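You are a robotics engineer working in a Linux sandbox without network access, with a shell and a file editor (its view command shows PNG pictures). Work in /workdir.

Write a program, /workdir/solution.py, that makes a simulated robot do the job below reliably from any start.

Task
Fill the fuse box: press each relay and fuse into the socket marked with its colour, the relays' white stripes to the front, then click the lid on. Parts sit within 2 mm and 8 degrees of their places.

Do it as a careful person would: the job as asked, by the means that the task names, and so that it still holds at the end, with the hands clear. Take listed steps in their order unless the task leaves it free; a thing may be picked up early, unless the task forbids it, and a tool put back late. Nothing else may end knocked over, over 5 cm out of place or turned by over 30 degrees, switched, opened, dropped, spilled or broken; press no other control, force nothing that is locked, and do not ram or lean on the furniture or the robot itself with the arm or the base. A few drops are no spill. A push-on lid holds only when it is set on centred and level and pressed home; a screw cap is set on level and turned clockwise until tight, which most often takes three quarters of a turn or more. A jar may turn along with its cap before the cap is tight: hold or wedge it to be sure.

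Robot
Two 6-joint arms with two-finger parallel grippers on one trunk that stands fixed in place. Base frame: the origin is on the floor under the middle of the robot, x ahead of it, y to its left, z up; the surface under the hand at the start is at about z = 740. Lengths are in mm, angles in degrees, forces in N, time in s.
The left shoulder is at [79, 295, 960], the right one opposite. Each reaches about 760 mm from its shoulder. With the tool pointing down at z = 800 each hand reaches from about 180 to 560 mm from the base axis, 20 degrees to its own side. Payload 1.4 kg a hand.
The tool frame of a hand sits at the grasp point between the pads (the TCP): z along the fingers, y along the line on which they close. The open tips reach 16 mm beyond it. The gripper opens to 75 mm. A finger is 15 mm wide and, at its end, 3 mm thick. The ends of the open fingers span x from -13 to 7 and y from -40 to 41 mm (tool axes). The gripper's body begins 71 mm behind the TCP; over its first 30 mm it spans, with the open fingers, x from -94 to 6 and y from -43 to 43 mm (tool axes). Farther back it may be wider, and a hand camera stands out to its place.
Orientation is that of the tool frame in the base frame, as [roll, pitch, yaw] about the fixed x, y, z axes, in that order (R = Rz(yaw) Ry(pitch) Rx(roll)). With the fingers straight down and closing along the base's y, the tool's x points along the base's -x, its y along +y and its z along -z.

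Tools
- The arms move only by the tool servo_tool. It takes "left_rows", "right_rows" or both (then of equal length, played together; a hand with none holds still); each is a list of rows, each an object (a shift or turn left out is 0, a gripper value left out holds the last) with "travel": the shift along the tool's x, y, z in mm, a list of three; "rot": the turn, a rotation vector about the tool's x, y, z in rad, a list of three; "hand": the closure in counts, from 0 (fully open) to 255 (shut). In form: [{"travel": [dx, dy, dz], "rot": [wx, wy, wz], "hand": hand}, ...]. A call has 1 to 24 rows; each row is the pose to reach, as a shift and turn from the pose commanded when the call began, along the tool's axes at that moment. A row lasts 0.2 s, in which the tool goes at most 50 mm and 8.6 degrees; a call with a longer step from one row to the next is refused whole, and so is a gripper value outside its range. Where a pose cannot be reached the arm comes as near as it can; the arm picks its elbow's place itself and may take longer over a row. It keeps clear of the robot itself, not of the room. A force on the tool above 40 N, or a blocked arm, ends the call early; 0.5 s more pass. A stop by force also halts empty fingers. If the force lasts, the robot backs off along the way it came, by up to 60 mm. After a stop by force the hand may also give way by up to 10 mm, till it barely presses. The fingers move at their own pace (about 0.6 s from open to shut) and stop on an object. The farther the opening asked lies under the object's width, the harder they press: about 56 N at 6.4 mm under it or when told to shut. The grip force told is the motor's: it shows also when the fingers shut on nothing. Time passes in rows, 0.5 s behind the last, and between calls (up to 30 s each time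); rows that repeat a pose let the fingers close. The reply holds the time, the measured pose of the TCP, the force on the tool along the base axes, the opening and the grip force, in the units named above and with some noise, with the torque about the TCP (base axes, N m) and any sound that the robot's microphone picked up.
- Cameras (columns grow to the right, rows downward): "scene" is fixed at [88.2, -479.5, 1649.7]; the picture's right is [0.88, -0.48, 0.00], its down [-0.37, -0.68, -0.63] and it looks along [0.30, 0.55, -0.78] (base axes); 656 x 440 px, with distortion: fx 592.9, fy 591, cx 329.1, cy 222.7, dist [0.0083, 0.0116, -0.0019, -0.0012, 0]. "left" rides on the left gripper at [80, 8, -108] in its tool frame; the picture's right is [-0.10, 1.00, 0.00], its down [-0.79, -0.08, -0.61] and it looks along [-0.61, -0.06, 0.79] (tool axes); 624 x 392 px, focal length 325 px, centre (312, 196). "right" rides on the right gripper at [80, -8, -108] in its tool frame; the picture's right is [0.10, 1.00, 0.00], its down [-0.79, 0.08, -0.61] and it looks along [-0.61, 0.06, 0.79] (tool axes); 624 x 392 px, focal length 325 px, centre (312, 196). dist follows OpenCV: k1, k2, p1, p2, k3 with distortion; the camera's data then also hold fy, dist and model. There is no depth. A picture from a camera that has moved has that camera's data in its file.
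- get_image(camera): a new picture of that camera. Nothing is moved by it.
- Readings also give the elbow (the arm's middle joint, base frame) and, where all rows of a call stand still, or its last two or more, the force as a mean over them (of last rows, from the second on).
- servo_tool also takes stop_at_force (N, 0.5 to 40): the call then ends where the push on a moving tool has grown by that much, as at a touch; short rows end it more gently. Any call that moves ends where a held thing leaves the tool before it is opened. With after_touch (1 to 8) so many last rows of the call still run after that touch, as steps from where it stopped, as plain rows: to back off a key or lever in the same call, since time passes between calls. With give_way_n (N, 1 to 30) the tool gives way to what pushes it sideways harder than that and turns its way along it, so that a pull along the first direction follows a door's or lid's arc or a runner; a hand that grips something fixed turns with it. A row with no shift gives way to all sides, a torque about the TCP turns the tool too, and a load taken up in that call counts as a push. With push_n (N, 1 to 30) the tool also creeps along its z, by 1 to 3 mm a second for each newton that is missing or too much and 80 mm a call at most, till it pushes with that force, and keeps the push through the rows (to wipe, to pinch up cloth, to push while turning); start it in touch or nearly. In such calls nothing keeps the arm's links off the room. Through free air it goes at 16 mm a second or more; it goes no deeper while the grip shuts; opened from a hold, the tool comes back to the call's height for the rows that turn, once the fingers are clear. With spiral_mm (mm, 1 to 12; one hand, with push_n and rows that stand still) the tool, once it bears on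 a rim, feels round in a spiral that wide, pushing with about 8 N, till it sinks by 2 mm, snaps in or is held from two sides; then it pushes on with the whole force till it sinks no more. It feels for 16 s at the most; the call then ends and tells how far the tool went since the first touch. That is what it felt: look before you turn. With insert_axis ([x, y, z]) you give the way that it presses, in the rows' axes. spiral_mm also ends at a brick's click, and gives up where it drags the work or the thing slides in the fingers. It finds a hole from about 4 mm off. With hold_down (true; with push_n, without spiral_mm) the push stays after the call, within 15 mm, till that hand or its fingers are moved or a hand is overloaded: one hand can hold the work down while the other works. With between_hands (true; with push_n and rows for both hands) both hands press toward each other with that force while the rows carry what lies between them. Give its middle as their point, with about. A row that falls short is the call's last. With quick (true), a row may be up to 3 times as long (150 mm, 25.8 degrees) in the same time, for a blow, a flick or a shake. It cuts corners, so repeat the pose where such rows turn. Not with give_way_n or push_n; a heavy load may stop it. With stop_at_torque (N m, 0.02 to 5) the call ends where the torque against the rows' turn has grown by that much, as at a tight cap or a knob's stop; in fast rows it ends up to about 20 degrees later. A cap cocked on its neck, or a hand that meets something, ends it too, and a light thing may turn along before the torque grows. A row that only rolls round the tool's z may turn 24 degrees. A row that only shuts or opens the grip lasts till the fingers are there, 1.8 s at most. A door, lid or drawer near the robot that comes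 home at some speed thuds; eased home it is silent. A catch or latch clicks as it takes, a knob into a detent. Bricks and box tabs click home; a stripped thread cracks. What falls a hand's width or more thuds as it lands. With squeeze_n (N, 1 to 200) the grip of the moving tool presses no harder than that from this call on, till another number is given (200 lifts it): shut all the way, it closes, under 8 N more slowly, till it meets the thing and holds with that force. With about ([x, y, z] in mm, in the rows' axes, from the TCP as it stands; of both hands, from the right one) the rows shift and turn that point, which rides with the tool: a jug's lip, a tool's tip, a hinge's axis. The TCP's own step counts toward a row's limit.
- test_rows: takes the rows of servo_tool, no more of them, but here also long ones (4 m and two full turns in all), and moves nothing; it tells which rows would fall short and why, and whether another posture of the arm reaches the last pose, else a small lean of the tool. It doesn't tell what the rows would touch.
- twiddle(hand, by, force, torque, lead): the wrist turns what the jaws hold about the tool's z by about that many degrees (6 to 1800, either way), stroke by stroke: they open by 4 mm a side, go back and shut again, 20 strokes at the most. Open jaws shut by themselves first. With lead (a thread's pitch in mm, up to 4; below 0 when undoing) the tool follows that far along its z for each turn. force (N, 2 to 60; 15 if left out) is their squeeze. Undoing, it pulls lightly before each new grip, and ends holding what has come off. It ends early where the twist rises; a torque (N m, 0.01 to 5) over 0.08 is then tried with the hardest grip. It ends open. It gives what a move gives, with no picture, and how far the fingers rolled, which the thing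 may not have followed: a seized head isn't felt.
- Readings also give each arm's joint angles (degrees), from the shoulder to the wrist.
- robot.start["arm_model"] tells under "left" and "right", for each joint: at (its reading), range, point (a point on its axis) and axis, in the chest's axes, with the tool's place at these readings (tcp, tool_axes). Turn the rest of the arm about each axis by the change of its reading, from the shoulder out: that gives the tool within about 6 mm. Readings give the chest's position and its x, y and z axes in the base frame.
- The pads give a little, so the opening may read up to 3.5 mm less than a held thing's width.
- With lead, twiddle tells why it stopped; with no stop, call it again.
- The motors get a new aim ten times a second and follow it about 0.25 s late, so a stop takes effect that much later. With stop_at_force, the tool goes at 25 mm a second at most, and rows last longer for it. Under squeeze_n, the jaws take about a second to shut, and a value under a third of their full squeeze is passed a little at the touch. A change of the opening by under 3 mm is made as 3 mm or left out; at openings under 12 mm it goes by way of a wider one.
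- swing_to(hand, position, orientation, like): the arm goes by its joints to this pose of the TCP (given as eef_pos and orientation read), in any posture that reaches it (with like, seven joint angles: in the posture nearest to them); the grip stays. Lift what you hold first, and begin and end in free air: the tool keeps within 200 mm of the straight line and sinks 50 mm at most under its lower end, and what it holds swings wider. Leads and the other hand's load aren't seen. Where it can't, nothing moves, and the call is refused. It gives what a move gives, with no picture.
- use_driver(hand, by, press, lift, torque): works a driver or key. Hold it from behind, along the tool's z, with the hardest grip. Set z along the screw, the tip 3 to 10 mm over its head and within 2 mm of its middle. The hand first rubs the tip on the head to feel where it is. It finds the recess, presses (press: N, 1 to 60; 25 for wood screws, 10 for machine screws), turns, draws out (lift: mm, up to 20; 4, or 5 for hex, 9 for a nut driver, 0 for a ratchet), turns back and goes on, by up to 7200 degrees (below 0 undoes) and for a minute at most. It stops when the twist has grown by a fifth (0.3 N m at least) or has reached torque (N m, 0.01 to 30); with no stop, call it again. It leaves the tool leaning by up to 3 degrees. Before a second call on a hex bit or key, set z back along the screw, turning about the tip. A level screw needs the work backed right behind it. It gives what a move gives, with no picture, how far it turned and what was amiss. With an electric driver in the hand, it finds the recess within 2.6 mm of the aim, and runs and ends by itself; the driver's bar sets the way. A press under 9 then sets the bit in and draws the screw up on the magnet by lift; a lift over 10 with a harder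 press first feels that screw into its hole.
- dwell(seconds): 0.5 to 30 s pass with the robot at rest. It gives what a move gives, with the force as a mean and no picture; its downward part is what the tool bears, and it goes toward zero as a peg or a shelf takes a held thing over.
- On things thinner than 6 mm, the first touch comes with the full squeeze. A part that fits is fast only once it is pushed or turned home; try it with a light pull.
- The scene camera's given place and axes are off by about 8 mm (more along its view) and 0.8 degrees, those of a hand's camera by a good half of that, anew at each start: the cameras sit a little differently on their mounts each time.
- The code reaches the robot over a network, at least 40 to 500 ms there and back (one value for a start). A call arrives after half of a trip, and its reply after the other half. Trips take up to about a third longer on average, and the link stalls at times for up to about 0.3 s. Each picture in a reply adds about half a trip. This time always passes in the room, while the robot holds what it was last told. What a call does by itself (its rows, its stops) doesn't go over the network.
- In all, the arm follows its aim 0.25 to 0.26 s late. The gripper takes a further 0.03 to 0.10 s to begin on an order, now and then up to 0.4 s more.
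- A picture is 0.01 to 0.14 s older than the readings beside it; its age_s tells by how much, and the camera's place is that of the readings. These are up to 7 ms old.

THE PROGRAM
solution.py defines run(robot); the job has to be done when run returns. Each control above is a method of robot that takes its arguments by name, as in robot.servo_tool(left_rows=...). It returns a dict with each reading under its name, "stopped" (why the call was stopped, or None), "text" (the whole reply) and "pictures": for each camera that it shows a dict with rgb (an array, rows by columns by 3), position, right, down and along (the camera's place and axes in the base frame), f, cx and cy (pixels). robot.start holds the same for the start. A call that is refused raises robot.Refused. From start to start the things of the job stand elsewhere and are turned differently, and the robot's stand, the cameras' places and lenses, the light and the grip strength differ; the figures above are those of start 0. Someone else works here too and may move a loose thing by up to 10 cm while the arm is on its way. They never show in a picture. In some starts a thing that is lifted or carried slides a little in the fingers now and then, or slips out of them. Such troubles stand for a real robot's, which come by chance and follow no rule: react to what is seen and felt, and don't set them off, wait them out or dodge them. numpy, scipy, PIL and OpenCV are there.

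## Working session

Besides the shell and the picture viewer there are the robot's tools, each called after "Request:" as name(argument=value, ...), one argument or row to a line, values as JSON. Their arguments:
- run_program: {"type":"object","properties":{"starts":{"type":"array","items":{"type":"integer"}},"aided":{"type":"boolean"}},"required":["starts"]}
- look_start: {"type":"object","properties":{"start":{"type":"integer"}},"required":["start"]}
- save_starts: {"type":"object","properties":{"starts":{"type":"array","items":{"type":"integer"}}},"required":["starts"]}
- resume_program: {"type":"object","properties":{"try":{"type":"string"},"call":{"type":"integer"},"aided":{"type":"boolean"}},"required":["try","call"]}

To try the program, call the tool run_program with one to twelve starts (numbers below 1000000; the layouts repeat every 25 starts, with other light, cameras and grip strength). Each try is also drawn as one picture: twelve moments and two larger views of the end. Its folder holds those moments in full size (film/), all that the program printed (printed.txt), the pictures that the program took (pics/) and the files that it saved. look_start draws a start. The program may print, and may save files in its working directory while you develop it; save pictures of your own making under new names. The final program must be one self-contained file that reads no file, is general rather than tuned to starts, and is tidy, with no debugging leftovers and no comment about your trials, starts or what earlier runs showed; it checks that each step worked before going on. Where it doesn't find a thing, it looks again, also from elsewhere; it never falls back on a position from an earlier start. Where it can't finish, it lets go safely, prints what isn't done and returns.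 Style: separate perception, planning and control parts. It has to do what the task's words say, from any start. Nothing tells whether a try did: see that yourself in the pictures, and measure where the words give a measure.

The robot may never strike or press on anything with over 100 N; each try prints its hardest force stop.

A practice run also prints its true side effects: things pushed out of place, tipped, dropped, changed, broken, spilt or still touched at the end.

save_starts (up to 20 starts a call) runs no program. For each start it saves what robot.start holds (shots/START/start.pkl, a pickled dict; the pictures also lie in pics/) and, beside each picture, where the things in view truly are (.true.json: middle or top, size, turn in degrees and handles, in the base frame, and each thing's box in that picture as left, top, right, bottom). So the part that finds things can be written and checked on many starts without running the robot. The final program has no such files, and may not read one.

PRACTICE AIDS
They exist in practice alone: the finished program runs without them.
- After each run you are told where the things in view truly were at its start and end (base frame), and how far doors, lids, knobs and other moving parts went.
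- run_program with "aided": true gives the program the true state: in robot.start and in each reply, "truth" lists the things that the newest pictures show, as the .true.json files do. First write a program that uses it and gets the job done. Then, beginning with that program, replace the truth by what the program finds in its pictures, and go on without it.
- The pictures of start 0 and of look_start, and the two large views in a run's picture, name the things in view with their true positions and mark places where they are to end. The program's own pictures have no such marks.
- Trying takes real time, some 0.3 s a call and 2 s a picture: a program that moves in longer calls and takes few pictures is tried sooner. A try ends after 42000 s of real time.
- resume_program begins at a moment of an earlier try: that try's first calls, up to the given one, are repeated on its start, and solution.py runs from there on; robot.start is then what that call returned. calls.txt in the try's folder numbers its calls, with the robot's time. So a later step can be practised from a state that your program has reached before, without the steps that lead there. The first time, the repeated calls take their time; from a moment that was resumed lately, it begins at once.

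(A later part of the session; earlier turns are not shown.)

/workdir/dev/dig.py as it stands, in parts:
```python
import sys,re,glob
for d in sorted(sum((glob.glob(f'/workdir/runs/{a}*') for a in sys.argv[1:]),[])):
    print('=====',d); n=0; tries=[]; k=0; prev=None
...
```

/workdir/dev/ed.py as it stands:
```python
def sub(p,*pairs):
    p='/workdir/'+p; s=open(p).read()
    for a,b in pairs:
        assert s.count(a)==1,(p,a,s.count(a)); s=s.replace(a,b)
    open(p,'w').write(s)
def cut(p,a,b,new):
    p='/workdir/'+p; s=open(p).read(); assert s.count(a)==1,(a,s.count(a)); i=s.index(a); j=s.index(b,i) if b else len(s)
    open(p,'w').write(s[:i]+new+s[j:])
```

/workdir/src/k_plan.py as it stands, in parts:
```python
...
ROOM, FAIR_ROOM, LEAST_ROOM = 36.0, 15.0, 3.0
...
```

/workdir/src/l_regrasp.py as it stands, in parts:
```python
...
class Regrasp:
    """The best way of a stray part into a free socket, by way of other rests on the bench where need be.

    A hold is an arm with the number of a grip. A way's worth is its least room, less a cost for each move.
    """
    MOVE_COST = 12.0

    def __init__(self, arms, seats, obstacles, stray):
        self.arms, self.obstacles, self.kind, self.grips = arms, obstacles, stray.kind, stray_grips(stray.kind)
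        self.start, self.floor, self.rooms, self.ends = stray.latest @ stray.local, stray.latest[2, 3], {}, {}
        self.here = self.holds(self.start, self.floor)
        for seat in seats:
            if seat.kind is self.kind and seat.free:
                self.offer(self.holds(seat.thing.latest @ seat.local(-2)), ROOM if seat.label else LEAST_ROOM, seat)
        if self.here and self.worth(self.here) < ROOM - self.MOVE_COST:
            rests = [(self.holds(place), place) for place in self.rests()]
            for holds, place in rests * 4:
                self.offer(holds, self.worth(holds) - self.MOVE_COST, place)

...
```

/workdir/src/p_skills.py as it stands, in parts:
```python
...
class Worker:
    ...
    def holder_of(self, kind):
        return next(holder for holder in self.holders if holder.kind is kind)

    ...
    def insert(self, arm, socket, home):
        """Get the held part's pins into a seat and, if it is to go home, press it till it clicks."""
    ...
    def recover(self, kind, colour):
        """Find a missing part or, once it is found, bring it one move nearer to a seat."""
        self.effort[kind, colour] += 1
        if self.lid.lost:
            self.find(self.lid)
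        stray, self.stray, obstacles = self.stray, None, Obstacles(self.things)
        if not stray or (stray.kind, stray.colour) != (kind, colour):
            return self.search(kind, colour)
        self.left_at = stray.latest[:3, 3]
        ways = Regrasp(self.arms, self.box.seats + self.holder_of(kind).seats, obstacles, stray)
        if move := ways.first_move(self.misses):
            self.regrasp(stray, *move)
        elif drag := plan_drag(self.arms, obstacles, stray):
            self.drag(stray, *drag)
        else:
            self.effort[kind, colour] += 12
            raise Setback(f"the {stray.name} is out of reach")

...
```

Request:
run_program(
  starts=[114,124,125,126,127,128,129,130,131,132,133,134],
  aided=true,
)

```text
start 114: the program ran to its end; ended at 587 s after 333 calls; force stops 0; side effects: none; picture: runs/039_start114/film.png
truly, at the start (base frame, mm): grey relay middle [436.0, 167.0, 767.0], turned -70.0 degrees; black relay middle [456.0, 113.0, 767.0], turned -70.0 degrees; purple relay middle [481.0, 214.0, 767.0], turned -70.0 degrees; black relay middle [501.0, 160.0, 767.0], turned -70.0 degrees; grey relay middle [416.0, 222.0, 767.0], turned -70.0 degrees; orange fuse middle [570.0, -321.0, 765.0], turned -112.0 degrees; yellow fuse middle [517.0, -299.0, 765.0], turned -112.0 degrees; blue fuse middle [519.0, -449.0, 765.0], turned -112.0 degrees; green fuse middle [482.0, -385.0, 765.0], turned -112.0 degrees; red fuse middle [536.0, -406.0, 765.0], turned -112.0 degrees; yellow fuse middle [499.0, -342.0, 765.0], turned -112.0 degrees; orange fuse middle [553.0, -364.0, 765.0], turned -112.0 degrees; green fuse middle [465.0, -427.0, 765.0], turned -112.0 degrees; fuse box lid middle [620.0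, 220.0, 773.0], turned -90.0 degrees; relay holder middle [463.0, 177.0, 750.0], turned -70.0 degrees; fuse holder middle [518.0, -374.0, 750.0], turned -112.0 degrees
truly, at the end (base frame, mm): grey relay middle [552.0, -180.0, 784.0], turned -90.0 degrees; black relay middle [552.0, -130.0, 783.0], turned -90.0 degrees; purple relay middle [552.0, -80.0, 783.0], turned -90.0 degrees; black relay middle [552.0, -30.0, 784.0], turned -90.0 degrees; grey relay middle [552.0, 20.0, 784.0], turned -90.0 degrees; orange fuse middle [498.0, 27.0, 781.0], turned -90.0 degrees; yellow fuse middle [498.0, -4.0, 781.0], turned -90.0 degrees; blue fuse middle [498.0, -34.0, 782.0], turned -90.0 degrees; green fuse middle [498.0, -65.0, 781.0], turned -90.0 degrees; red fuse middle [498.0, -95.0, 781.0], turned -90.0 degrees; yellow fuse middle [498.0, -126.0, 781.0], turned -90.0 degrees; orange fuse middle [498.0, -156.0, 781.0], turned -90.0 degrees; green fuse middle [498.0, -187.0, 781.0], turned -90.0 degrees; fuse box lid middle [520.0, -80.0, 801.0], turned -90.0 degrees; fuse holder middle [518.0, -373.0, 750.0], turned -112.0 degrees; relay holder middle [463.0, 178.0, 750.0], turned -70.0 degrees
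All relays and fuses are in and the lid is on.

start 124: the program ran to its end; ended at 759 s after 366 calls; force stops 0; side effects: none; picture: runs/039_start124/film.png
truly, at the start (base frame, mm): grey relay middle [416.0, 278.0, 767.0], turned -67.0 degrees; black relay middle [439.0, 225.0, 767.0], turned -67.0 degrees; purple relay middle [458.0, 328.0, 767.0], turned -67.0 degrees; black relay middle [481.0, 275.0, 767.0], turned -67.0 degrees; grey relay middle [393.0, 331.0, 767.0], turned -67.0 degrees; orange fuse middle [515.0, -178.0, 765.0], turned -63.0 degrees; yellow fuse middle [464.0, -205.0, 765.0], turned -63.0 degrees; blue fuse middle [579.0, -301.0, 765.0], turned -63.0 degrees; green fuse middle [506.0, -287.0, 765.0], turned -63.0 degrees; red fuse middle [558.0, -260.0, 765.0], turned -63.0 degrees; yellow fuse middle [485.0, -246.0, 765.0], turned -63.0 degrees; orange fuse middle [536.0, -219.0, 765.0], turned -63.0 degrees; green fuse middle [527.0, -328.0, 765.0], turned -63.0 degrees; fuse box lid middle [613.0, 371.0, 773.0], turned -85.0 degrees; relay holder middle [442.0, 290.0, 750.0], turned -67.0 degrees; scrap tray middle [405.0, -770.0, 754.0], turned -90.0 degrees
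truly, at the end (base frame, mm): grey relay middle [552.0, 120.0, 784.0], turned -91.0 degrees; black relay middle [552.0, -30.0, 784.0], turned -91.0 degrees; purple relay middle [552.0, 20.0, 784.0], turned -91.0 degrees; black relay middle [552.0, 70.0, 783.0], turned -91.0 degrees; grey relay middle [552.0, -80.0, 783.0], turned -89.0 degrees; orange fuse middle [498.0, 127.0, 781.0], turned -90.0 degrees; yellow fuse middle [498.0, 96.0, 781.0], turned -90.0 degrees; blue fuse middle [498.0, 66.0, 781.0], turned -90.0 degrees; green fuse middle [498.0, 35.0, 781.0], turned -90.0 degrees; red fuse middle [498.0, 5.0, 781.0], turned -90.0 degrees; yellow fuse middle [498.0, -26.0, 781.0], turned -90.0 degrees; orange fuse middle [498.0, -56.0, 781.0], turned -90.0 degrees; green fuse middle [498.0, -87.0, 781.0], turned -90.0 degrees; fuse box lid middle [520.0, 20.0, 801.0], turned -90.0 degrees; relay holder middle [442.0, 290.0, 750.0], turned -67.0 degrees; fuse holder middle [521.0, -253.0, 750.0], turned -63.0 degrees
All relays and fuses are in and the lid is on.

start 125: the program ran to its end; ended at 752 s after 392 calls; force stops 0; side effects: none; picture: runs/039_start125/film.png
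truly, at the start (base frame, mm): grey relay middle [420.0, 422.0, 767.0], turned -66.0 degrees; black relay middle [444.0, 369.0, 767.0], turned -66.0 degrees; purple relay middle [461.0, 472.0, 767.0], turned -66.0 degrees; black relay middle [485.0, 419.0, 767.0], turned -66.0 degrees; grey relay middle [396.0, 475.0, 767.0], turned -66.0 degrees; orange fuse middle [537.0, -113.0, 765.0], turned -89.0 degrees; yellow fuse middle [479.0, -114.0, 765.0], turned -89.0 degrees; blue fuse middle [538.0, -251.0, 765.0], turned -89.0 degrees; green fuse middle [480.0, -206.0, 765.0], turned -89.0 degrees; red fuse middle [538.0, -205.0, 765.0], turned -89.0 degrees; yellow fuse middle [479.0, -160.0, 765.0], turned -89.0 degrees; orange fuse middle [537.0, -159.0, 765.0], turned -89.0 degrees; green fuse middle [480.0, -252.0, 765.0], turned -89.0 degrees; fuse box lid middle [620.0, 428.0, 773.0], turned -93.0 degrees; relay holder middle [447.0, 434.0, 750.0], turned -66.0 degrees; scrap tray middle [405.0, -670.0, 754.0], turned -90.0 degrees
truly, at the end (base frame, mm): grey relay middle [552.0, 220.0, 783.0], turned -91.0 degrees; black relay middle [552.0, 70.0, 783.0], turned -90.0 degrees; purple relay middle [552.0, 120.0, 783.0], turned -90.0 degrees; black relay middle [552.0, 170.0, 783.0], turned -90.0 degrees; grey relay middle [552.0, 20.0, 784.0], turned -90.0 degrees; orange fuse middle [498.0, 227.0, 781.0], turned -90.0 degrees; yellow fuse middle [498.0, 74.0, 781.0], turned -90.0 degrees; blue fuse middle [498.0, 166.0, 781.0], turned -90.0 degrees; green fuse middle [498.0, 13.0, 781.0], turned -90.0 degrees; red fuse middle [498.0, 105.0, 781.0], turned -90.0 degrees; yellow fuse middle [498.0, 196.0, 781.0], turned -90.0 degrees; orange fuse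 middle [498.0, 44.0, 782.0], turned -90.0 degrees; green fuse middle [498.0, 135.0, 781.0], turned -90.0 degrees; fuse box lid middle [520.0, 120.0, 801.0], turned -90.0 degrees; relay holder middle [447.0, 434.0, 750.0], turned -66.0 degrees; scrap tray middle [405.0, -670.0, 754.0], turned -90.0 degrees
All relays and fuses are in and the lid is on.

start 126: the program ran to its end; ended at 613 s after 344 calls; force stops 0; side effects: none; picture: runs/039_start126/film.png
truly, at the start (base frame, mm): grey relay middle [409.0, 232.0, 767.0], turned -52.0 degrees; black relay middle [444.0, 186.0, 767.0], turned -52.0 degrees; purple relay middle [436.0, 291.0, 767.0], turned -52.0 degrees; black relay middle [472.0, 245.0, 767.0], turned -52.0 degrees; grey relay middle [373.0, 278.0, 767.0], turned -52.0 degrees; orange fuse middle [590.0, -174.0, 765.0], turned -97.0 degrees; yellow fuse middle [532.0, -167.0, 765.0], turned -97.0 degrees; blue fuse middle [573.0, -311.0, 765.0], turned -97.0 degrees; green fuse middle [521.0, -259.0, 765.0], turned -97.0 degrees; red fuse middle [578.0, -266.0, 765.0], turned -97.0 degrees; yellow fuse middle [527.0, -213.0, 765.0], turned -97.0 degrees; orange fuse middle [584.0, -220.0, 765.0], turned -97.0 degrees; green fuse middle [515.0, -304.0, 765.0], turned -97.0 degrees; fuse box lid middle [609.0, 353.0, 773.0], turned -93.0 degrees; relay holder middle [431.0, 250.0, 750.0], turned -52.0 degrees; scrap tray middle [405.0, -770.0, 754.0], turned -90.0 degrees
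truly, at the end (base frame, mm): grey relay middle [552.0, -80.0, 784.0], turned -90.0 degrees; black relay middle [552.0, -30.0, 784.0], turned -90.0 degrees; purple relay middle [552.0, 20.0, 784.0], turned -91.0 degrees; black relay middle [552.0, 70.0, 783.0], turned -91.0 degrees; grey relay middle [552.0, 120.0, 784.0], turned -91.0 degrees; orange fuse middle [498.0, 127.0, 781.0], turned -90.0 degrees; yellow fuse middle [498.0, 96.0, 781.0], turned -90.0 degrees; blue fuse middle [498.0, 66.0, 781.0], turned -90.0 degrees; green fuse middle [498.0, 35.0, 781.0], turned -90.0 degrees; red fuse middle [498.0, 5.0, 781.0], turned -90.0 degrees; yellow fuse middle [498.0, -26.0, 781.0], turned -90.0 degrees; orange fuse middle [498.0, -56.0, 781.0], turned -90.0 degrees; green fuse middle [498.0, -87.0, 781.0], turned -90.0 degrees; fuse box lid middle [520.0, 20.0, 801.0], turned -90.0 degrees; relay holder middle [431.0, 250.0, 750.0], turned -52.0 degrees; fuse holder middle [553.0, -239.0, 750.0], turned -97.0 degrees
All relays and fuses are in and the lid is on.

start 127: the program ran to its end; ended at 648 s after 342 calls; force stops 0; side effects: none; picture: runs/039_start127/film.png
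truly, at the start (base frame, mm): grey relay middle [348.0, 370.0, 767.0], turned -102.0 degrees; black relay middle [336.0, 313.0, 767.0], turned -102.0 degrees; purple relay middle [410.0, 386.0, 767.0], turned -102.0 degrees; black relay middle [398.0, 329.0, 767.0], turned -102.0 degrees; grey relay middle [360.0, 426.0, 767.0], turned -102.0 degrees; orange fuse middle [467.0, -116.0, 765.0], turned -104.0 degrees; yellow fuse middle [411.0, -102.0, 765.0], turned -104.0 degrees; blue fuse middle [434.0, -250.0, 765.0], turned -104.0 degrees; green fuse middle [389.0, -192.0, 765.0], turned -104.0 degrees; red fuse middle [445.0, -205.0, 765.0], turned -104.0 degrees; yellow fuse middle [400.0, -147.0, 765.0], turned -104.0 degrees; orange fuse middle [456.0, -161.0, 765.0], turned -104.0 degrees; green fuse middle [378.0, -236.0, 765.0], turned -104.0 degrees; fuse box lid middle [620.0, 404.0, 773.0], turned -97.0 degrees; fuse holder middle [422.0, -176.0, 750.0], turned -104.0 degrees; relay holder middle [376.0, 364.0, 750.0], turned -102.0 degrees
truly, at the end (base frame, mm): grey relay middle [552.0, -30.0, 784.0], turned -91.0 degrees; black relay middle [552.0, 120.0, 784.0], turned -90.0 degrees; purple relay middle [552.0, 70.0, 783.0], turned -90.0 degrees; black relay middle [552.0, 20.0, 783.0], turned -91.0 degrees; grey relay middle [552.0, 170.0, 784.0], turned -90.0 degrees; orange fuse middle [498.0, 177.0, 781.0], turned -90.0 degrees; yellow fuse middle [498.0, 146.0, 781.0], turned -90.0 degrees; blue fuse middle [498.0, 116.0, 781.0], turned -90.0 degrees; green fuse middle [498.0, -37.0, 781.0], turned -90.0 degrees; red fuse middle [498.0, 55.0, 781.0], turned -90.0 degrees; yellow fuse middle [498.0, 24.0, 781.0], turned -90.0 degrees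; orange fuse middle [498.0, -6.0, 781.0], turned -90.0 degrees; green fuse middle [498.0, 85.0, 781.0], turned -90.0 degrees; fuse box lid middle [520.0, 70.0, 801.0], turned -90.0 degrees; relay holder middle [376.0, 363.0, 750.0], turned -102.0 degrees; fuse holder middle [422.0, -176.0, 750.0], turned -104.0 degrees
All relays and fuses are in and the lid is on.

start 128: the program ran to its end; ended at 801 s after 421 calls; force stops 0; side effects: none; picture: runs/039_start128/film.png
truly, at the start (base frame, mm): grey relay middle [326.0, 277.0, 767.0], turned -69.0 degrees; black relay middle [346.0, 223.0, 767.0], turned -69.0 degrees; purple relay middle [369.0, 325.0, 767.0], turned -69.0 degrees; black relay middle [390.0, 271.0, 767.0], turned -69.0 degrees; grey relay middle [305.0, 331.0, 767.0], turned -69.0 degrees; orange fuse middle [364.0, -85.0, 765.0], turned -68.0 degrees; yellow fuse middle [310.0, -107.0, 765.0], turned -68.0 degrees; blue fuse middle [416.0, -214.0, 765.0], turned -68.0 degrees; green fuse middle [345.0, -192.0, 765.0], turned -68.0 degrees; red fuse middle [398.0, -171.0, 765.0], turned -68.0 degrees; yellow fuse middle [327.0, -150.0, 765.0], turned -68.0 degrees; orange fuse middle [381.0, -128.0, 765.0], turned -68.0 degrees; green fuse middle [362.0, -235.0, 765.0], turned -68.0 degrees; fuse box lid middle [561.0, 395.0, 773.0], turned -69.0 degrees; fuse holder middle [363.0, -160.0, 750.0], turned -68.0 degrees; relay holder middle [353.0, 287.0, 750.0], turned -69.0 degrees
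truly, at the end (base frame, mm): grey relay middle [552.0, 170.0, 783.0], turned -91.0 degrees; black relay middle [552.0, 20.0, 783.0], turned -91.0 degrees; purple relay middle [552.0, 70.0, 783.0], turned -91.0 degrees; black relay middle [552.0, 120.0, 784.0], turned -91.0 degrees; grey relay middle [552.0, -30.0, 784.0], turned -90.0 degrees; orange fuse middle [498.0, 177.0, 781.0], turned -90.0 degrees; yellow fuse middle [498.0, 146.0, 781.0], turned -90.0 degrees; blue fuse middle [498.0, 116.0, 781.0], turned -90.0 degrees; green fuse middle [498.0, -37.0, 781.0], turned -90.0 degrees; red fuse middle [498.0, 55.0, 781.0], turned -90.0 degrees; yellow fuse middle [498.0, 24.0, 781.0], turned -90.0 degrees; orange fuse middle [498.0, -6.0, 781.0], turned -90.0 degrees; green fuse middle [498.0, 85.0, 781.0], turned -90.0 degrees; fuse box lid middle [520.0, 70.0, 801.0], turned -90.0 degrees; relay holder middle [353.0, 287.0, 750.0], turned -69.0 degrees; fuse holder middle [363.0, -160.0, 750.0], turned -68.0 degrees
All relays and fuses are in and the lid is on.

start 129: the program ran to its end; ended at 930 s after 454 calls; force stops 0; side effects: none; picture: runs/039_start129/film.png
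truly, at the start (base frame, mm): grey relay middle [316.0, 321.0, 767.0], turned -73.0 degrees; black relay middle [333.0, 265.0, 767.0], turned -73.0 degrees; purple relay middle [363.0, 366.0, 767.0], turned -73.0 degrees; black relay middle [380.0, 310.0, 767.0], turned -73.0 degrees; grey relay middle [299.0, 376.0, 767.0], turned -73.0 degrees; orange fuse middle [589.0, -62.0, 744.0], turned -55.0 degrees; yellow fuse middle [292.0, -44.0, 765.0], turned -59.0 degrees; blue fuse middle [413.0, -132.0, 765.0], turned -59.0 degrees; green fuse middle [340.0, -123.0, 765.0], turned -59.0 degrees; red fuse middle [389.0, -93.0, 765.0], turned -59.0 degrees; yellow fuse middle [316.0, -84.0, 765.0], turned -59.0 degrees; orange fuse middle [366.0, -54.0, 765.0], turned -59.0 degrees; green fuse middle [364.0, -162.0, 765.0], turned -59.0 degrees; fuse box lid middle [590.0, 429.0, 773.0], turned -82.0 degrees; relay holder middle [344.0, 329.0, 750.0], turned -73.0 degrees; scrap tray middle [405.0, -670.0, 754.0], turned -90.0 degrees
truly, at the end (base frame, mm): grey relay middle [552.0, 220.0, 784.0], turned -90.0 degrees; black relay middle [552.0, 170.0, 784.0], turned -91.0 degrees; purple relay middle [552.0, 120.0, 784.0], turned -90.0 degrees; black relay middle [552.0, 70.0, 784.0], turned -90.0 degrees; grey relay middle [552.0, 20.0, 784.0], turned -90.0 degrees; orange fuse middle [498.0, 227.0, 781.0], turned -90.0 degrees; yellow fuse middle [498.0, 74.0, 781.0], turned -90.0 degrees; blue fuse middle [498.0, 166.0, 781.0], turned -90.0 degrees; green fuse middle [498.0, 13.0, 781.0], turned -90.0 degrees; red fuse middle [498.0, 105.0, 781.0], turned -90.0 degrees; yellow fuse middle [498.0, 196.0, 781.0], turned -90.0 degrees; orange fuse middle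 [498.0, 44.0, 781.0], turned -90.0 degrees; green fuse middle [498.0, 135.0, 781.0], turned -90.0 degrees; fuse box lid middle [520.0, 120.0, 801.0], turned -90.0 degrees; relay holder middle [344.0, 329.0, 750.0], turned -73.0 degrees; scrap tray middle [405.0, -670.0, 754.0], turned -90.0 degrees
All relays and fuses are in and the lid is on.

start 130: the program ran to its end; ended at 722 s after 384 calls; force stops 0; side effects: none; picture: runs/039_start130/film.png
truly, at the start (base frame, mm): grey relay middle [354.0, 277.0, 767.0], turned -70.0 degrees; black relay middle [374.0, 222.0, 767.0], turned -70.0 degrees; purple relay middle [398.0, 324.0, 767.0], turned -70.0 degrees; black relay middle [418.0, 270.0, 767.0], turned -70.0 degrees; grey relay middle [334.0, 331.0, 767.0], turned -70.0 degrees; orange fuse middle [400.0, -200.0, 765.0], turned -113.0 degrees; yellow fuse middle [347.0, -178.0, 765.0], turned -113.0 degrees; blue fuse middle [347.0, -328.0, 765.0], turned -113.0 degrees; green fuse middle [311.0, -263.0, 765.0], turned -113.0 degrees; red fuse middle [365.0, -285.0, 765.0], turned -113.0 degrees; yellow fuse middle [329.0, -220.0, 765.0], turned -113.0 degrees; orange fuse middle [383.0, -243.0, 765.0], turned -113.0 degrees; green fuse middle [294.0, -305.0, 765.0], turned -113.0 degrees; fuse box lid middle [596.0, 365.0, 773.0], turned -93.0 degrees; fuse holder middle [347.0, -253.0, 750.0], turned -113.0 degrees; relay holder middle [381.0, 287.0, 750.0], turned -70.0 degrees
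truly, at the end (base frame, mm): grey relay middle [552.0, -80.0, 784.0], turned -90.0 degrees; black relay middle [552.0, 70.0, 784.0], turned -90.0 degrees; purple relay middle [552.0, 20.0, 784.0], turned -90.0 degrees; black relay middle [552.0, -30.0, 784.0], turned -90.0 degrees; grey relay middle [552.0, 120.0, 784.0], turned -90.0 degrees; orange fuse middle [498.0, 127.0, 781.0], turned -90.0 degrees; yellow fuse middle [498.0, -26.0, 781.0], turned -90.0 degrees; blue fuse middle [498.0, 66.0, 781.0], turned -90.0 degrees; green fuse middle [498.0, -87.0, 781.0], turned -90.0 degrees; red fuse middle [498.0, 5.0, 781.0], turned -90.0 degrees; yellow fuse middle [498.0, 96.0, 781.0], turned -90.0 degrees; orange fuse middle [498.0, -56.0, 781.0], turned -90.0 degrees; green fuse middle [498.0, 35.0, 781.0], turned -90.0 degrees; fuse box lid middle [520.0, 20.0, 801.0], turned -90.0 degrees; relay holder middle [381.0, 286.0, 750.0], turned -70.0 degrees; fuse holder middle [347.0, -253.0, 750.0], turned -112.0 degrees
All relays and fuses are in and the lid is on.

start 131: the program ran to its end; ended at 784 s after 395 calls; force stops 0; side effects: none; picture: runs/039_start131/film.png
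truly, at the start (base frame, mm): grey relay middle [354.0, 200.0, 767.0], turned -101.0 degrees; black relay middle [343.0, 143.0, 767.0], turned -101.0 degrees; purple relay middle [416.0, 218.0, 767.0], turned -101.0 degrees; black relay middle [406.0, 161.0, 767.0], turned -101.0 degrees; grey relay middle [365.0, 257.0, 767.0], turned -101.0 degrees; orange fuse middle [384.0, -145.0, 765.0], turned -100.0 degrees; yellow fuse middle [327.0, -135.0, 765.0], turned -100.0 degrees; blue fuse middle [360.0, -281.0, 765.0], turned -100.0 degrees; green fuse middle [311.0, -226.0, 765.0], turned -100.0 degrees; red fuse middle [368.0, -236.0, 765.0], turned -100.0 degrees; yellow fuse middle [319.0, -181.0, 765.0], turned -100.0 degrees; orange fuse middle [376.0, -191.0, 765.0], turned -100.0 degrees; green fuse middle [303.0, -271.0, 765.0], turned -100.0 degrees; fuse box lid middle [616.0, 349.0, 773.0], turned -94.0 degrees; fuse holder middle [343.0, -208.0, 750.0], turned -100.0 degrees; relay holder middle [382.0, 195.0, 750.0], turned -101.0 degrees
truly, at the end (base frame, mm): grey relay middle [552.0, -80.0, 784.0], turned -90.0 degrees; black relay middle [552.0, -30.0, 784.0], turned -91.0 degrees; purple relay middle [552.0, 20.0, 784.0], turned -91.0 degrees; black relay middle [552.0, 70.0, 784.0], turned -90.0 degrees; grey relay middle [552.0, 120.0, 784.0], turned -91.0 degrees; orange fuse middle [498.0, -56.0, 781.0], turned -90.0 degrees; yellow fuse middle [498.0, -26.0, 781.0], turned -90.0 degrees; blue fuse middle [498.0, 66.0, 781.0], turned -90.0 degrees; green fuse middle [498.0, -87.0, 781.0], turned -90.0 degrees; red fuse middle [498.0, 5.0, 781.0], turned -90.0 degrees; yellow fuse middle [498.0, 96.0, 781.0], turned -90.0 degrees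; orange fuse middle [498.0, 127.0, 781.0], turned -90.0 degrees; green fuse middle [498.0, 35.0, 781.0], turned -90.0 degrees; fuse box lid middle [520.0, 20.0, 801.0], turned -90.0 degrees; relay holder middle [382.0, 195.0, 750.0], turned -101.0 degrees; fuse holder middle [343.0, -209.0, 750.0], turned -100.0 degrees
All relays and fuses are in and the lid is on.

start 132: the program ran to its end; ended at 686 s after 340 calls; force stops 0; side effects: none; picture: runs/039_start132/film.png
truly, at the start (base frame, mm): grey relay middle [441.0, 302.0, 767.0], turned -104.0 degrees; black relay middle [427.0, 246.0, 767.0], turned -104.0 degrees; purple relay middle [504.0, 317.0, 767.0], turned -104.0 degrees; black relay middle [490.0, 260.0, 767.0], turned -104.0 degrees; grey relay middle [454.0, 359.0, 767.0], turned -104.0 degrees; orange fuse middle [536.0, -232.0, 765.0], turned -107.0 degrees; yellow fuse middle [481.0, -215.0, 765.0], turned -107.0 degrees; blue fuse middle [496.0, -364.0, 765.0], turned -107.0 degrees; green fuse middle [454.0, -303.0, 765.0], turned -107.0 degrees; red fuse middle [509.0, -320.0, 765.0], turned -107.0 degrees; yellow fuse middle [467.0, -259.0, 765.0], turned -107.0 degrees; orange fuse middle [523.0, -276.0, 765.0], turned -107.0 degrees; green fuse middle [440.0, -347.0, 765.0], turned -107.0 degrees; fuse box lid middle [622.0, 333.0, 773.0], turned -91.0 degrees; relay holder middle [469.0, 295.0, 750.0], turned -104.0 degrees; fuse holder middle [488.0, -289.0, 750.0], turned -107.0 degrees
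truly, at the end (base frame, mm): grey relay middle [552.0, 120.0, 783.0], turned -91.0 degrees; black relay middle [552.0, -30.0, 784.0], turned -91.0 degrees; purple relay middle [552.0, 20.0, 785.0], turned -91.0 degrees; black relay middle [552.0, 70.0, 783.0], turned -91.0 degrees; grey relay middle [552.0, -80.0, 784.0], turned -90.0 degrees; orange fuse middle [498.0, 127.0, 781.0], turned -90.0 degrees; yellow fuse middle [498.0, 96.0, 781.0], turned -90.0 degrees; blue fuse middle [498.0, 66.0, 781.0], turned -90.0 degrees; green fuse middle [498.0, 35.0, 781.0], turned -90.0 degrees; red fuse middle [498.0, 5.0, 781.0], turned -90.0 degrees; yellow fuse middle [498.0, -26.0, 781.0], turned -90.0 degrees; orange fuse middle [498.0, -56.0, 781.0], turned -90.0 degrees; green fuse middle [498.0, -87.0, 781.0], turned -90.0 degrees; fuse box lid middle [520.0, 20.0, 801.0], turned -90.0 degrees; relay holder middle [469.0, 295.0, 750.0], turned -104.0 degrees; fuse holder middle [488.0, -289.0, 750.0], turned -107.0 degrees
All relays and fuses are in and the lid is on.

start 133: the program ran to its end; ended at 604 s after 336 calls; force stops 0; side effects: none; picture: runs/039_start133/film.png
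truly, at the start (base frame, mm): grey relay middle [356.0, 262.0, 767.0], turned -80.0 degrees; black relay middle [365.0, 205.0, 767.0], turned -80.0 degrees; purple relay middle [408.0, 300.0, 767.0], turned -80.0 degrees; black relay middle [418.0, 243.0, 767.0], turned -80.0 degrees; grey relay middle [346.0, 319.0, 767.0], turned -80.0 degrees; orange fuse middle [480.0, -227.0, 765.0], turned -86.0 degrees; yellow fuse middle [422.0, -232.0, 765.0], turned -86.0 degrees; blue fuse middle [490.0, -365.0, 765.0], turned -86.0 degrees; green fuse middle [429.0, -324.0, 765.0], turned -86.0 degrees; red fuse middle [487.0, -319.0, 765.0], turned -86.0 degrees; yellow fuse middle [425.0, -278.0, 765.0], turned -86.0 degrees; orange fuse middle [483.0, -273.0, 765.0], turned -86.0 degrees; green fuse middle [432.0, -369.0, 765.0], turned -86.0 degrees; fuse box lid middle [578.0, 323.0, 773.0], turned -84.0 degrees; relay holder middle [384.0, 267.0, 750.0], turned -80.0 degrees; fuse holder middle [456.0, -298.0, 750.0], turned -86.0 degrees
truly, at the end (base frame, mm): grey relay middle [552.0, -130.0, 784.0], turned -90.0 degrees; black relay middle [552.0, 20.0, 784.0], turned -91.0 degrees; purple relay middle [552.0, -30.0, 783.0], turned -91.0 degrees; black relay middle [552.0, -80.0, 783.0], turned -90.0 degrees; grey relay middle [552.0, 70.0, 784.0], turned -91.0 degrees; orange fuse middle [498.0, 77.0, 781.0], turned -90.0 degrees; yellow fuse middle [498.0, 46.0, 781.0], turned -90.0 degrees; blue fuse middle [498.0, 16.0, 781.0], turned -90.0 degrees; green fuse middle [498.0, -15.0, 781.0], turned -90.0 degrees; red fuse middle [498.0, -45.0, 781.0], turned -90.0 degrees; yellow fuse middle [498.0, -76.0, 781.0], turned -90.0 degrees; orange fuse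 middle [498.0, -106.0, 781.0], turned -90.0 degrees; green fuse middle [498.0, -137.0, 781.0], turned -90.0 degrees; fuse box lid middle [520.0, -30.0, 801.0], turned -90.0 degrees; relay holder middle [384.0, 267.0, 750.0], turned -80.0 degrees; fuse holder middle [456.0, -298.0, 750.0], turned -86.0 degrees
All relays and fuses are in and the lid is on.

start 134: the program ran to its end; ended at 630 s after 352 calls; force stops 0; side effects: none; picture: runs/039_start134/film.png
truly, at the start (base frame, mm): grey relay middle [330.0, 175.0, 767.0], turned -69.0 degrees; black relay middle [351.0, 121.0, 767.0], turned -69.0 degrees; purple relay middle [374.0, 223.0, 767.0], turned -69.0 degrees; black relay middle [395.0, 169.0, 767.0], turned -69.0 degrees; grey relay middle [309.0, 229.0, 767.0], turned -69.0 degrees; orange fuse middle [609.0, -209.0, 765.0], turned -81.0 degrees; yellow fuse middle [552.0, -219.0, 765.0], turned -81.0 degrees; blue fuse middle [632.0, -345.0, 765.0], turned -81.0 degrees; green fuse middle [567.0, -310.0, 765.0], turned -81.0 degrees; red fuse middle [624.0, -300.0, 765.0], turned -81.0 degrees; yellow fuse middle [559.0, -264.0, 765.0], turned -81.0 degrees; orange fuse middle [617.0, -255.0, 765.0], turned -81.0 degrees; green fuse middle [575.0, -355.0, 765.0], turned -81.0 degrees; fuse box lid middle [578.0, 358.0, 773.0], turned -64.0 degrees; relay holder middle [357.0, 185.0, 750.0], turned -69.0 degrees; scrap tray middle [405.0, -770.0, 754.0], turned -90.0 degrees
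truly, at the end (base frame, mm): grey relay middle [552.0, -80.0, 784.0], turned -90.0 degrees; black relay middle [552.0, -30.0, 784.0], turned -90.0 degrees; purple relay middle [552.0, 20.0, 783.0], turned -91.0 degrees; black relay middle [552.0, 70.0, 784.0], turned -90.0 degrees; grey relay middle [552.0, 120.0, 784.0], turned -90.0 degrees; orange fuse middle [498.0, 127.0, 781.0], turned -90.0 degrees; yellow fuse middle [498.0, -26.0, 781.0], turned -90.0 degrees; blue fuse middle [498.0, 66.0, 781.0], turned -90.0 degrees; green fuse middle [498.0, 35.0, 781.0], turned -90.0 degrees; red fuse middle [498.0, 5.0, 781.0], turned -90.0 degrees; yellow fuse middle [498.0, 96.0, 781.0], turned -90.0 degrees; orange fuse middle [498.0, -56.0, 781.0], turned -90.0 degrees; green fuse middle [498.0, -87.0, 781.0], turned -90.0 degrees; fuse box lid middle [520.0, 20.0, 801.0], turned -90.0 degrees; relay holder middle [357.0, 185.0, 750.0], turned -69.0 degrees; fuse holder middle [592.0, -283.0, 750.0], turned -80.0 degrees
All relays and fuses are in and the lid is on.
```

```bash
cd /workdir; python dev/dig.py 039_start | grep -v "END cpu\|All relays\|   held \| LID \|identify" | sed 's#/workdir/runs/##' | cut -c1-170 | head -70
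```

```text
===== 039_start114
entries [1, 1, 1, 1, 1, 1, 1, 1, 2, 1, 1, 1, 1, 2]
===== 039_start124
[2 3s] FOUND fuse box [None, 'black', 'purple', 'black', None, None, None, 'blue', 'green', 'red', 'yellow', 'orange', 'green']
[278 572s]   pressed False [(271, 4.7), (273, 19.0), (274, 24.7), (275, 29.7), (276, 31.1), (277, 34.9), (278, 2.9)]
[356 733s]   see fuse box left [531.61  33.37 774.36  -0.    -0.     3.47] sup 0.69 657 sag [ 3.85 -0.81]
[358 739s]   see fuse box left [530.63  31.26 774.44  -0.    -0.     3.11] sup 0.64 745 sag [ 3.93 -0.83]
entries [1, 1, 1, 1, 1, 1, 1, 1, 1, 2, 1, 1, 1, 2, 1, 1, 1]
===== 039_start125
entries [1, 1, 1, 1, 2, 1, 1, 1, 2, 1, 1, 1, 1, 3, 2, 1, 1, 1]
===== 039_start126
entries [1, 1, 1, 1, 1, 1, 1, 3, 1, 1, 1, 1, 1, 1, 1, 1]
===== 039_start127
[155 289s]   took [-2.48 -0.54 -4.23  0.23  0.39 -0.22] gap 7.8
[209 390s]   took [-0.66  0.21 -2.66 -0.13  0.02 -0.18] gap 7.8
[268 501s]   took [ 0.91 -0.08  2.74 -0.1   0.02 -0.11] gap 7.8
entries [1, 1, 1, 1, 1, 1, 1, 1, 1, 1, 2, 1, 1, 1, 1, 1]
===== 039_start128
[337 641s]   took [-0.38  0.57 -4.02  0.12  0.54 -0.22] gap 8.0
[349 662s]   pressed False [(343, 4.4), (345, 21.2), (346, 28.2), (347, 30.1), (348, 34.7), (349, 3.4)]
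entries [1, 1, 1, 1, 1, 1, 1, 1, 1, 1, 1, 2, 3, 3, 3, 2, 1, 1]
===== 039_start129
[2 3s] FOUND fuse box ['grey', 'black', 'purple', 'black', 'grey', None, 'yellow', 'blue', 'green', 'red', 'yellow', 'orange', 'green']
[14 34s] FOUND fuse holder ['yellow', 'yellow', 'green', 'green', None, 'orange', 'red', 'blue']
[20 44s] STRAY orange fuse (array([594.71, -62.29, 741.72,   0.  ,   0.  ,  57.12]), 'pins', array([-0.84,  0.54, -0.  ])) [([589.0, -62.0, 744.0], -55.0, 90)]
[20 44s] REGRASP None
[20 44s] DRAG right yaw 0 lean 32 [-67.61 -18.12   0.  ]
[33 76s] STRAY orange fuse (array([539.25, -90.37, 742.03,   0.  ,   0.  ,  57.86]), 'pins', array([-0.85,  0.53, -0.  ])) [([532.0, -84.0, 744.0], -31.0, 90)]
[33 76s] REGRASP ('right', 30.0, 'yaw -32 lean 22', 'leeway 11.7', '->', (array([375.5 ,  90.47, 744.5 ]), array([ 0.5 , -0.87, -0.  ]), 'yaw 120 lean 22'), '16.7')
[51 132s] STRAY orange fuse (array([ 380.61,  100.56,  738.75,   -0.  ,   -0.  , -150.23]), 'pins', array([ 0.5 , -0.87, -0.  ])) [([370.0, 93.0, 744.0], 121.0, 90)]
[51 132s] REGRASP ('left', 30.0, 'yaw -60 lean -0', 'leeway 17.9', '->', (array([375.5 ,  90.47, 744.5 ]), array([ 0.5 , -0.87, -0.  ]), 'yaw -60 lean -0'), '16.7')
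[66 175s] STRAY orange fuse (array([ 368.74,  101.99,  738.01,   -0.  ,   -0.  , -149.45]), 'pins', array([ 0.51, -0.86, -0.  ])) [([356.0, 95.0, 744.0], 121.0, 90)]
[66 175s] REGRASP ('left', 30.0, 'yaw -59 lean 45', 'leeway 6.6', '->', 'fuse place 4 of the fuse box', '28.5')
[81 212s] FELT [ 0.    0.   -1.39  0.    0.    0.  ]
[89 228s]   seat fuse place 4 of the fuse box (green) orange rise 11.2 False
[396 806s]   seat fuse place 5 of the fuse holder (None) yellow rise 0.0 False
entries [1, 1, 1, 1, 1, 1, 1, 1, 1, 1, 1, 1, 1, 1, 1, 1, 1, 1, 1, 1]
===== 039_start130
[185 339s]   pressed False [(178, 3.9), (180, 20.1), (181, 24.1), (182, 28.6), (183, 30.3), (184, 33.8), (185, 4.5)]
[289 527s]   seat fuse place 1 of the fuse holder (None) green rise 0.7 False
entries [1, 1, 1, 1, 1, 1, 1, 1, 2, 1, 2, 1, 1, 1, 1, 1, 1, 1]
===== 039_start131
[282 562s]   seat fuse place 6 of the fuse holder (None) green rise 0.0 False
entries [1, 1, 1, 1, 2, 1, 2, 1, 1, 1, 1, 1, 1, 1, 1, 1, 1, 1, 1]
===== 039_start132
entries [1, 1, 1, 1, 1, 1, 1, 1, 2, 1, 1, 1, 1, 1, 2, 1]
===== 039_start133
[2 2s] FOUND fuse box ['grey', 'black', None, 'black', 'grey', 'orange', 'yellow', 'blue', 'green', 'red', 'yellow', 'orange', 'green']
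entries [1, 1, 1, 1, 1, 1, 1, 1, 1, 1, 2, 2, 2, 1, 2]
===== 039_start134
[344 609s]   see fuse box left [514.8   22.72 783.    -0.     0.    -0.42] sup 0.69 926 sag [1.87 3.29]
entries [1, 1, 1, 1, 3, 2, 1, 1, 1, 1, 1, 1, 1, 1, 1, 1]
```

```bash
cd /workdir; cat dev/z_slip.py dev/z_cfg.py
```

```text
# experiment: lose parts on the way, as in a slip
import random
DROP=dict(go=False,rows=None,left=0,rng=None,kinds=(Relay,Fuse),chance=1.0,arm=None,every=False)
class Slippy:
    def __init__(s,arm): s.arm=arm; s.r=arm.robot
    def __getattr__(s,n): return getattr(s.r,n)
    def servo_tool(s,**kw):
        arm=s.arm; key=arm.side+'_rows'; rows=kw[key]
        if DROP['rows'] is None or not arm.load: return s.r.servo_tool(**kw)
        k=DROP['rows']
        if k>=len(rows): DROP['rows']-=len(rows); return s.r.servo_tool(**kw)
        DROP['rows']=None; load,arm.load=arm.load,None; rows=rows[:k+3]
        for r in rows[k:]: r['hand']=int(254*(1-min(load.width+8,75)/75))
        arm.take(s.r.servo_tool(**{key:rows})); arm.trim(); say('DROP',load.name,'row',k,arm.tool[:3,3])
        arm.grip(0); raise Slip(load,arm.tool[:3,3])
_init=Worker.__init__
def init(w,robot):
    _init(w,robot); DROP['rng']=random.Random(int(robot.start['left_eef_pos'][0]*10)+DROP.get('seed',0))
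    for a in w.arms: a.robot=Slippy(a)
Worker.__init__=init
_carry=Worker.carry
def carry(w,c):
    go=(DROP['every'] or c.source.thing is not w.box) and DROP['left']>0 and c.source.kind in DROP['kinds'] and DROP['rng'].random()<DROP['chance']
    DROP['rows']=DROP['rng'].randint(3,18) if go else None; DROP['left']-=go
    DROP['name']=f'{c.source.holds} {c.source.kind.name}'; DROP['from']=c.source.pose(c.arm)[:3,3]
    try: _carry(w,c)
    finally: DROP['rows']=None
Worker.carry=carry

DROP.update(left=3,chance=0.25,every=True,seed=1)
```

```bash
cd /workdir; python - <<'E'
import sys; sys.path.insert(0,'dev')
from ed import *
sub('src/l_regrasp.py',('''    """
    MOVE_COST = 12.0

    def __init__(self, arms, seats, obstacles, stray):
''','''    """

    def __init__(self, arms, seats, obstacles, stray, move_cost):
'''),("< ROOM - self.MOVE_COST:","< ROOM - move_cost:"),("- self.MOVE_COST, place)","- move_cost, place)"))
sub('src/p_skills.py',('''        ways = Regrasp(self.arms, self.box.seats + self.holder_of(kind).seats, obstacles, stray)
''','''        move_cost = 8 + 2 * self.effort[kind, colour]  # It grows, so that the part isn't moved to and fro.
        ways = Regrasp(self.arms, self.box.seats + self.holder_of(kind).seats, obstacles, stray, move_cost)
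'''))
E
echo "DROP.update(left=2,chance=0.3,every=True,seed=2)" > dev/z_cfg.py; dev/mk.sh dev/dbg.py dev/z_slip.py dev/z_cfg.py; awk 'length>120{print FILENAME": "FNR}' src/*.py
```

```text
(no output)
```

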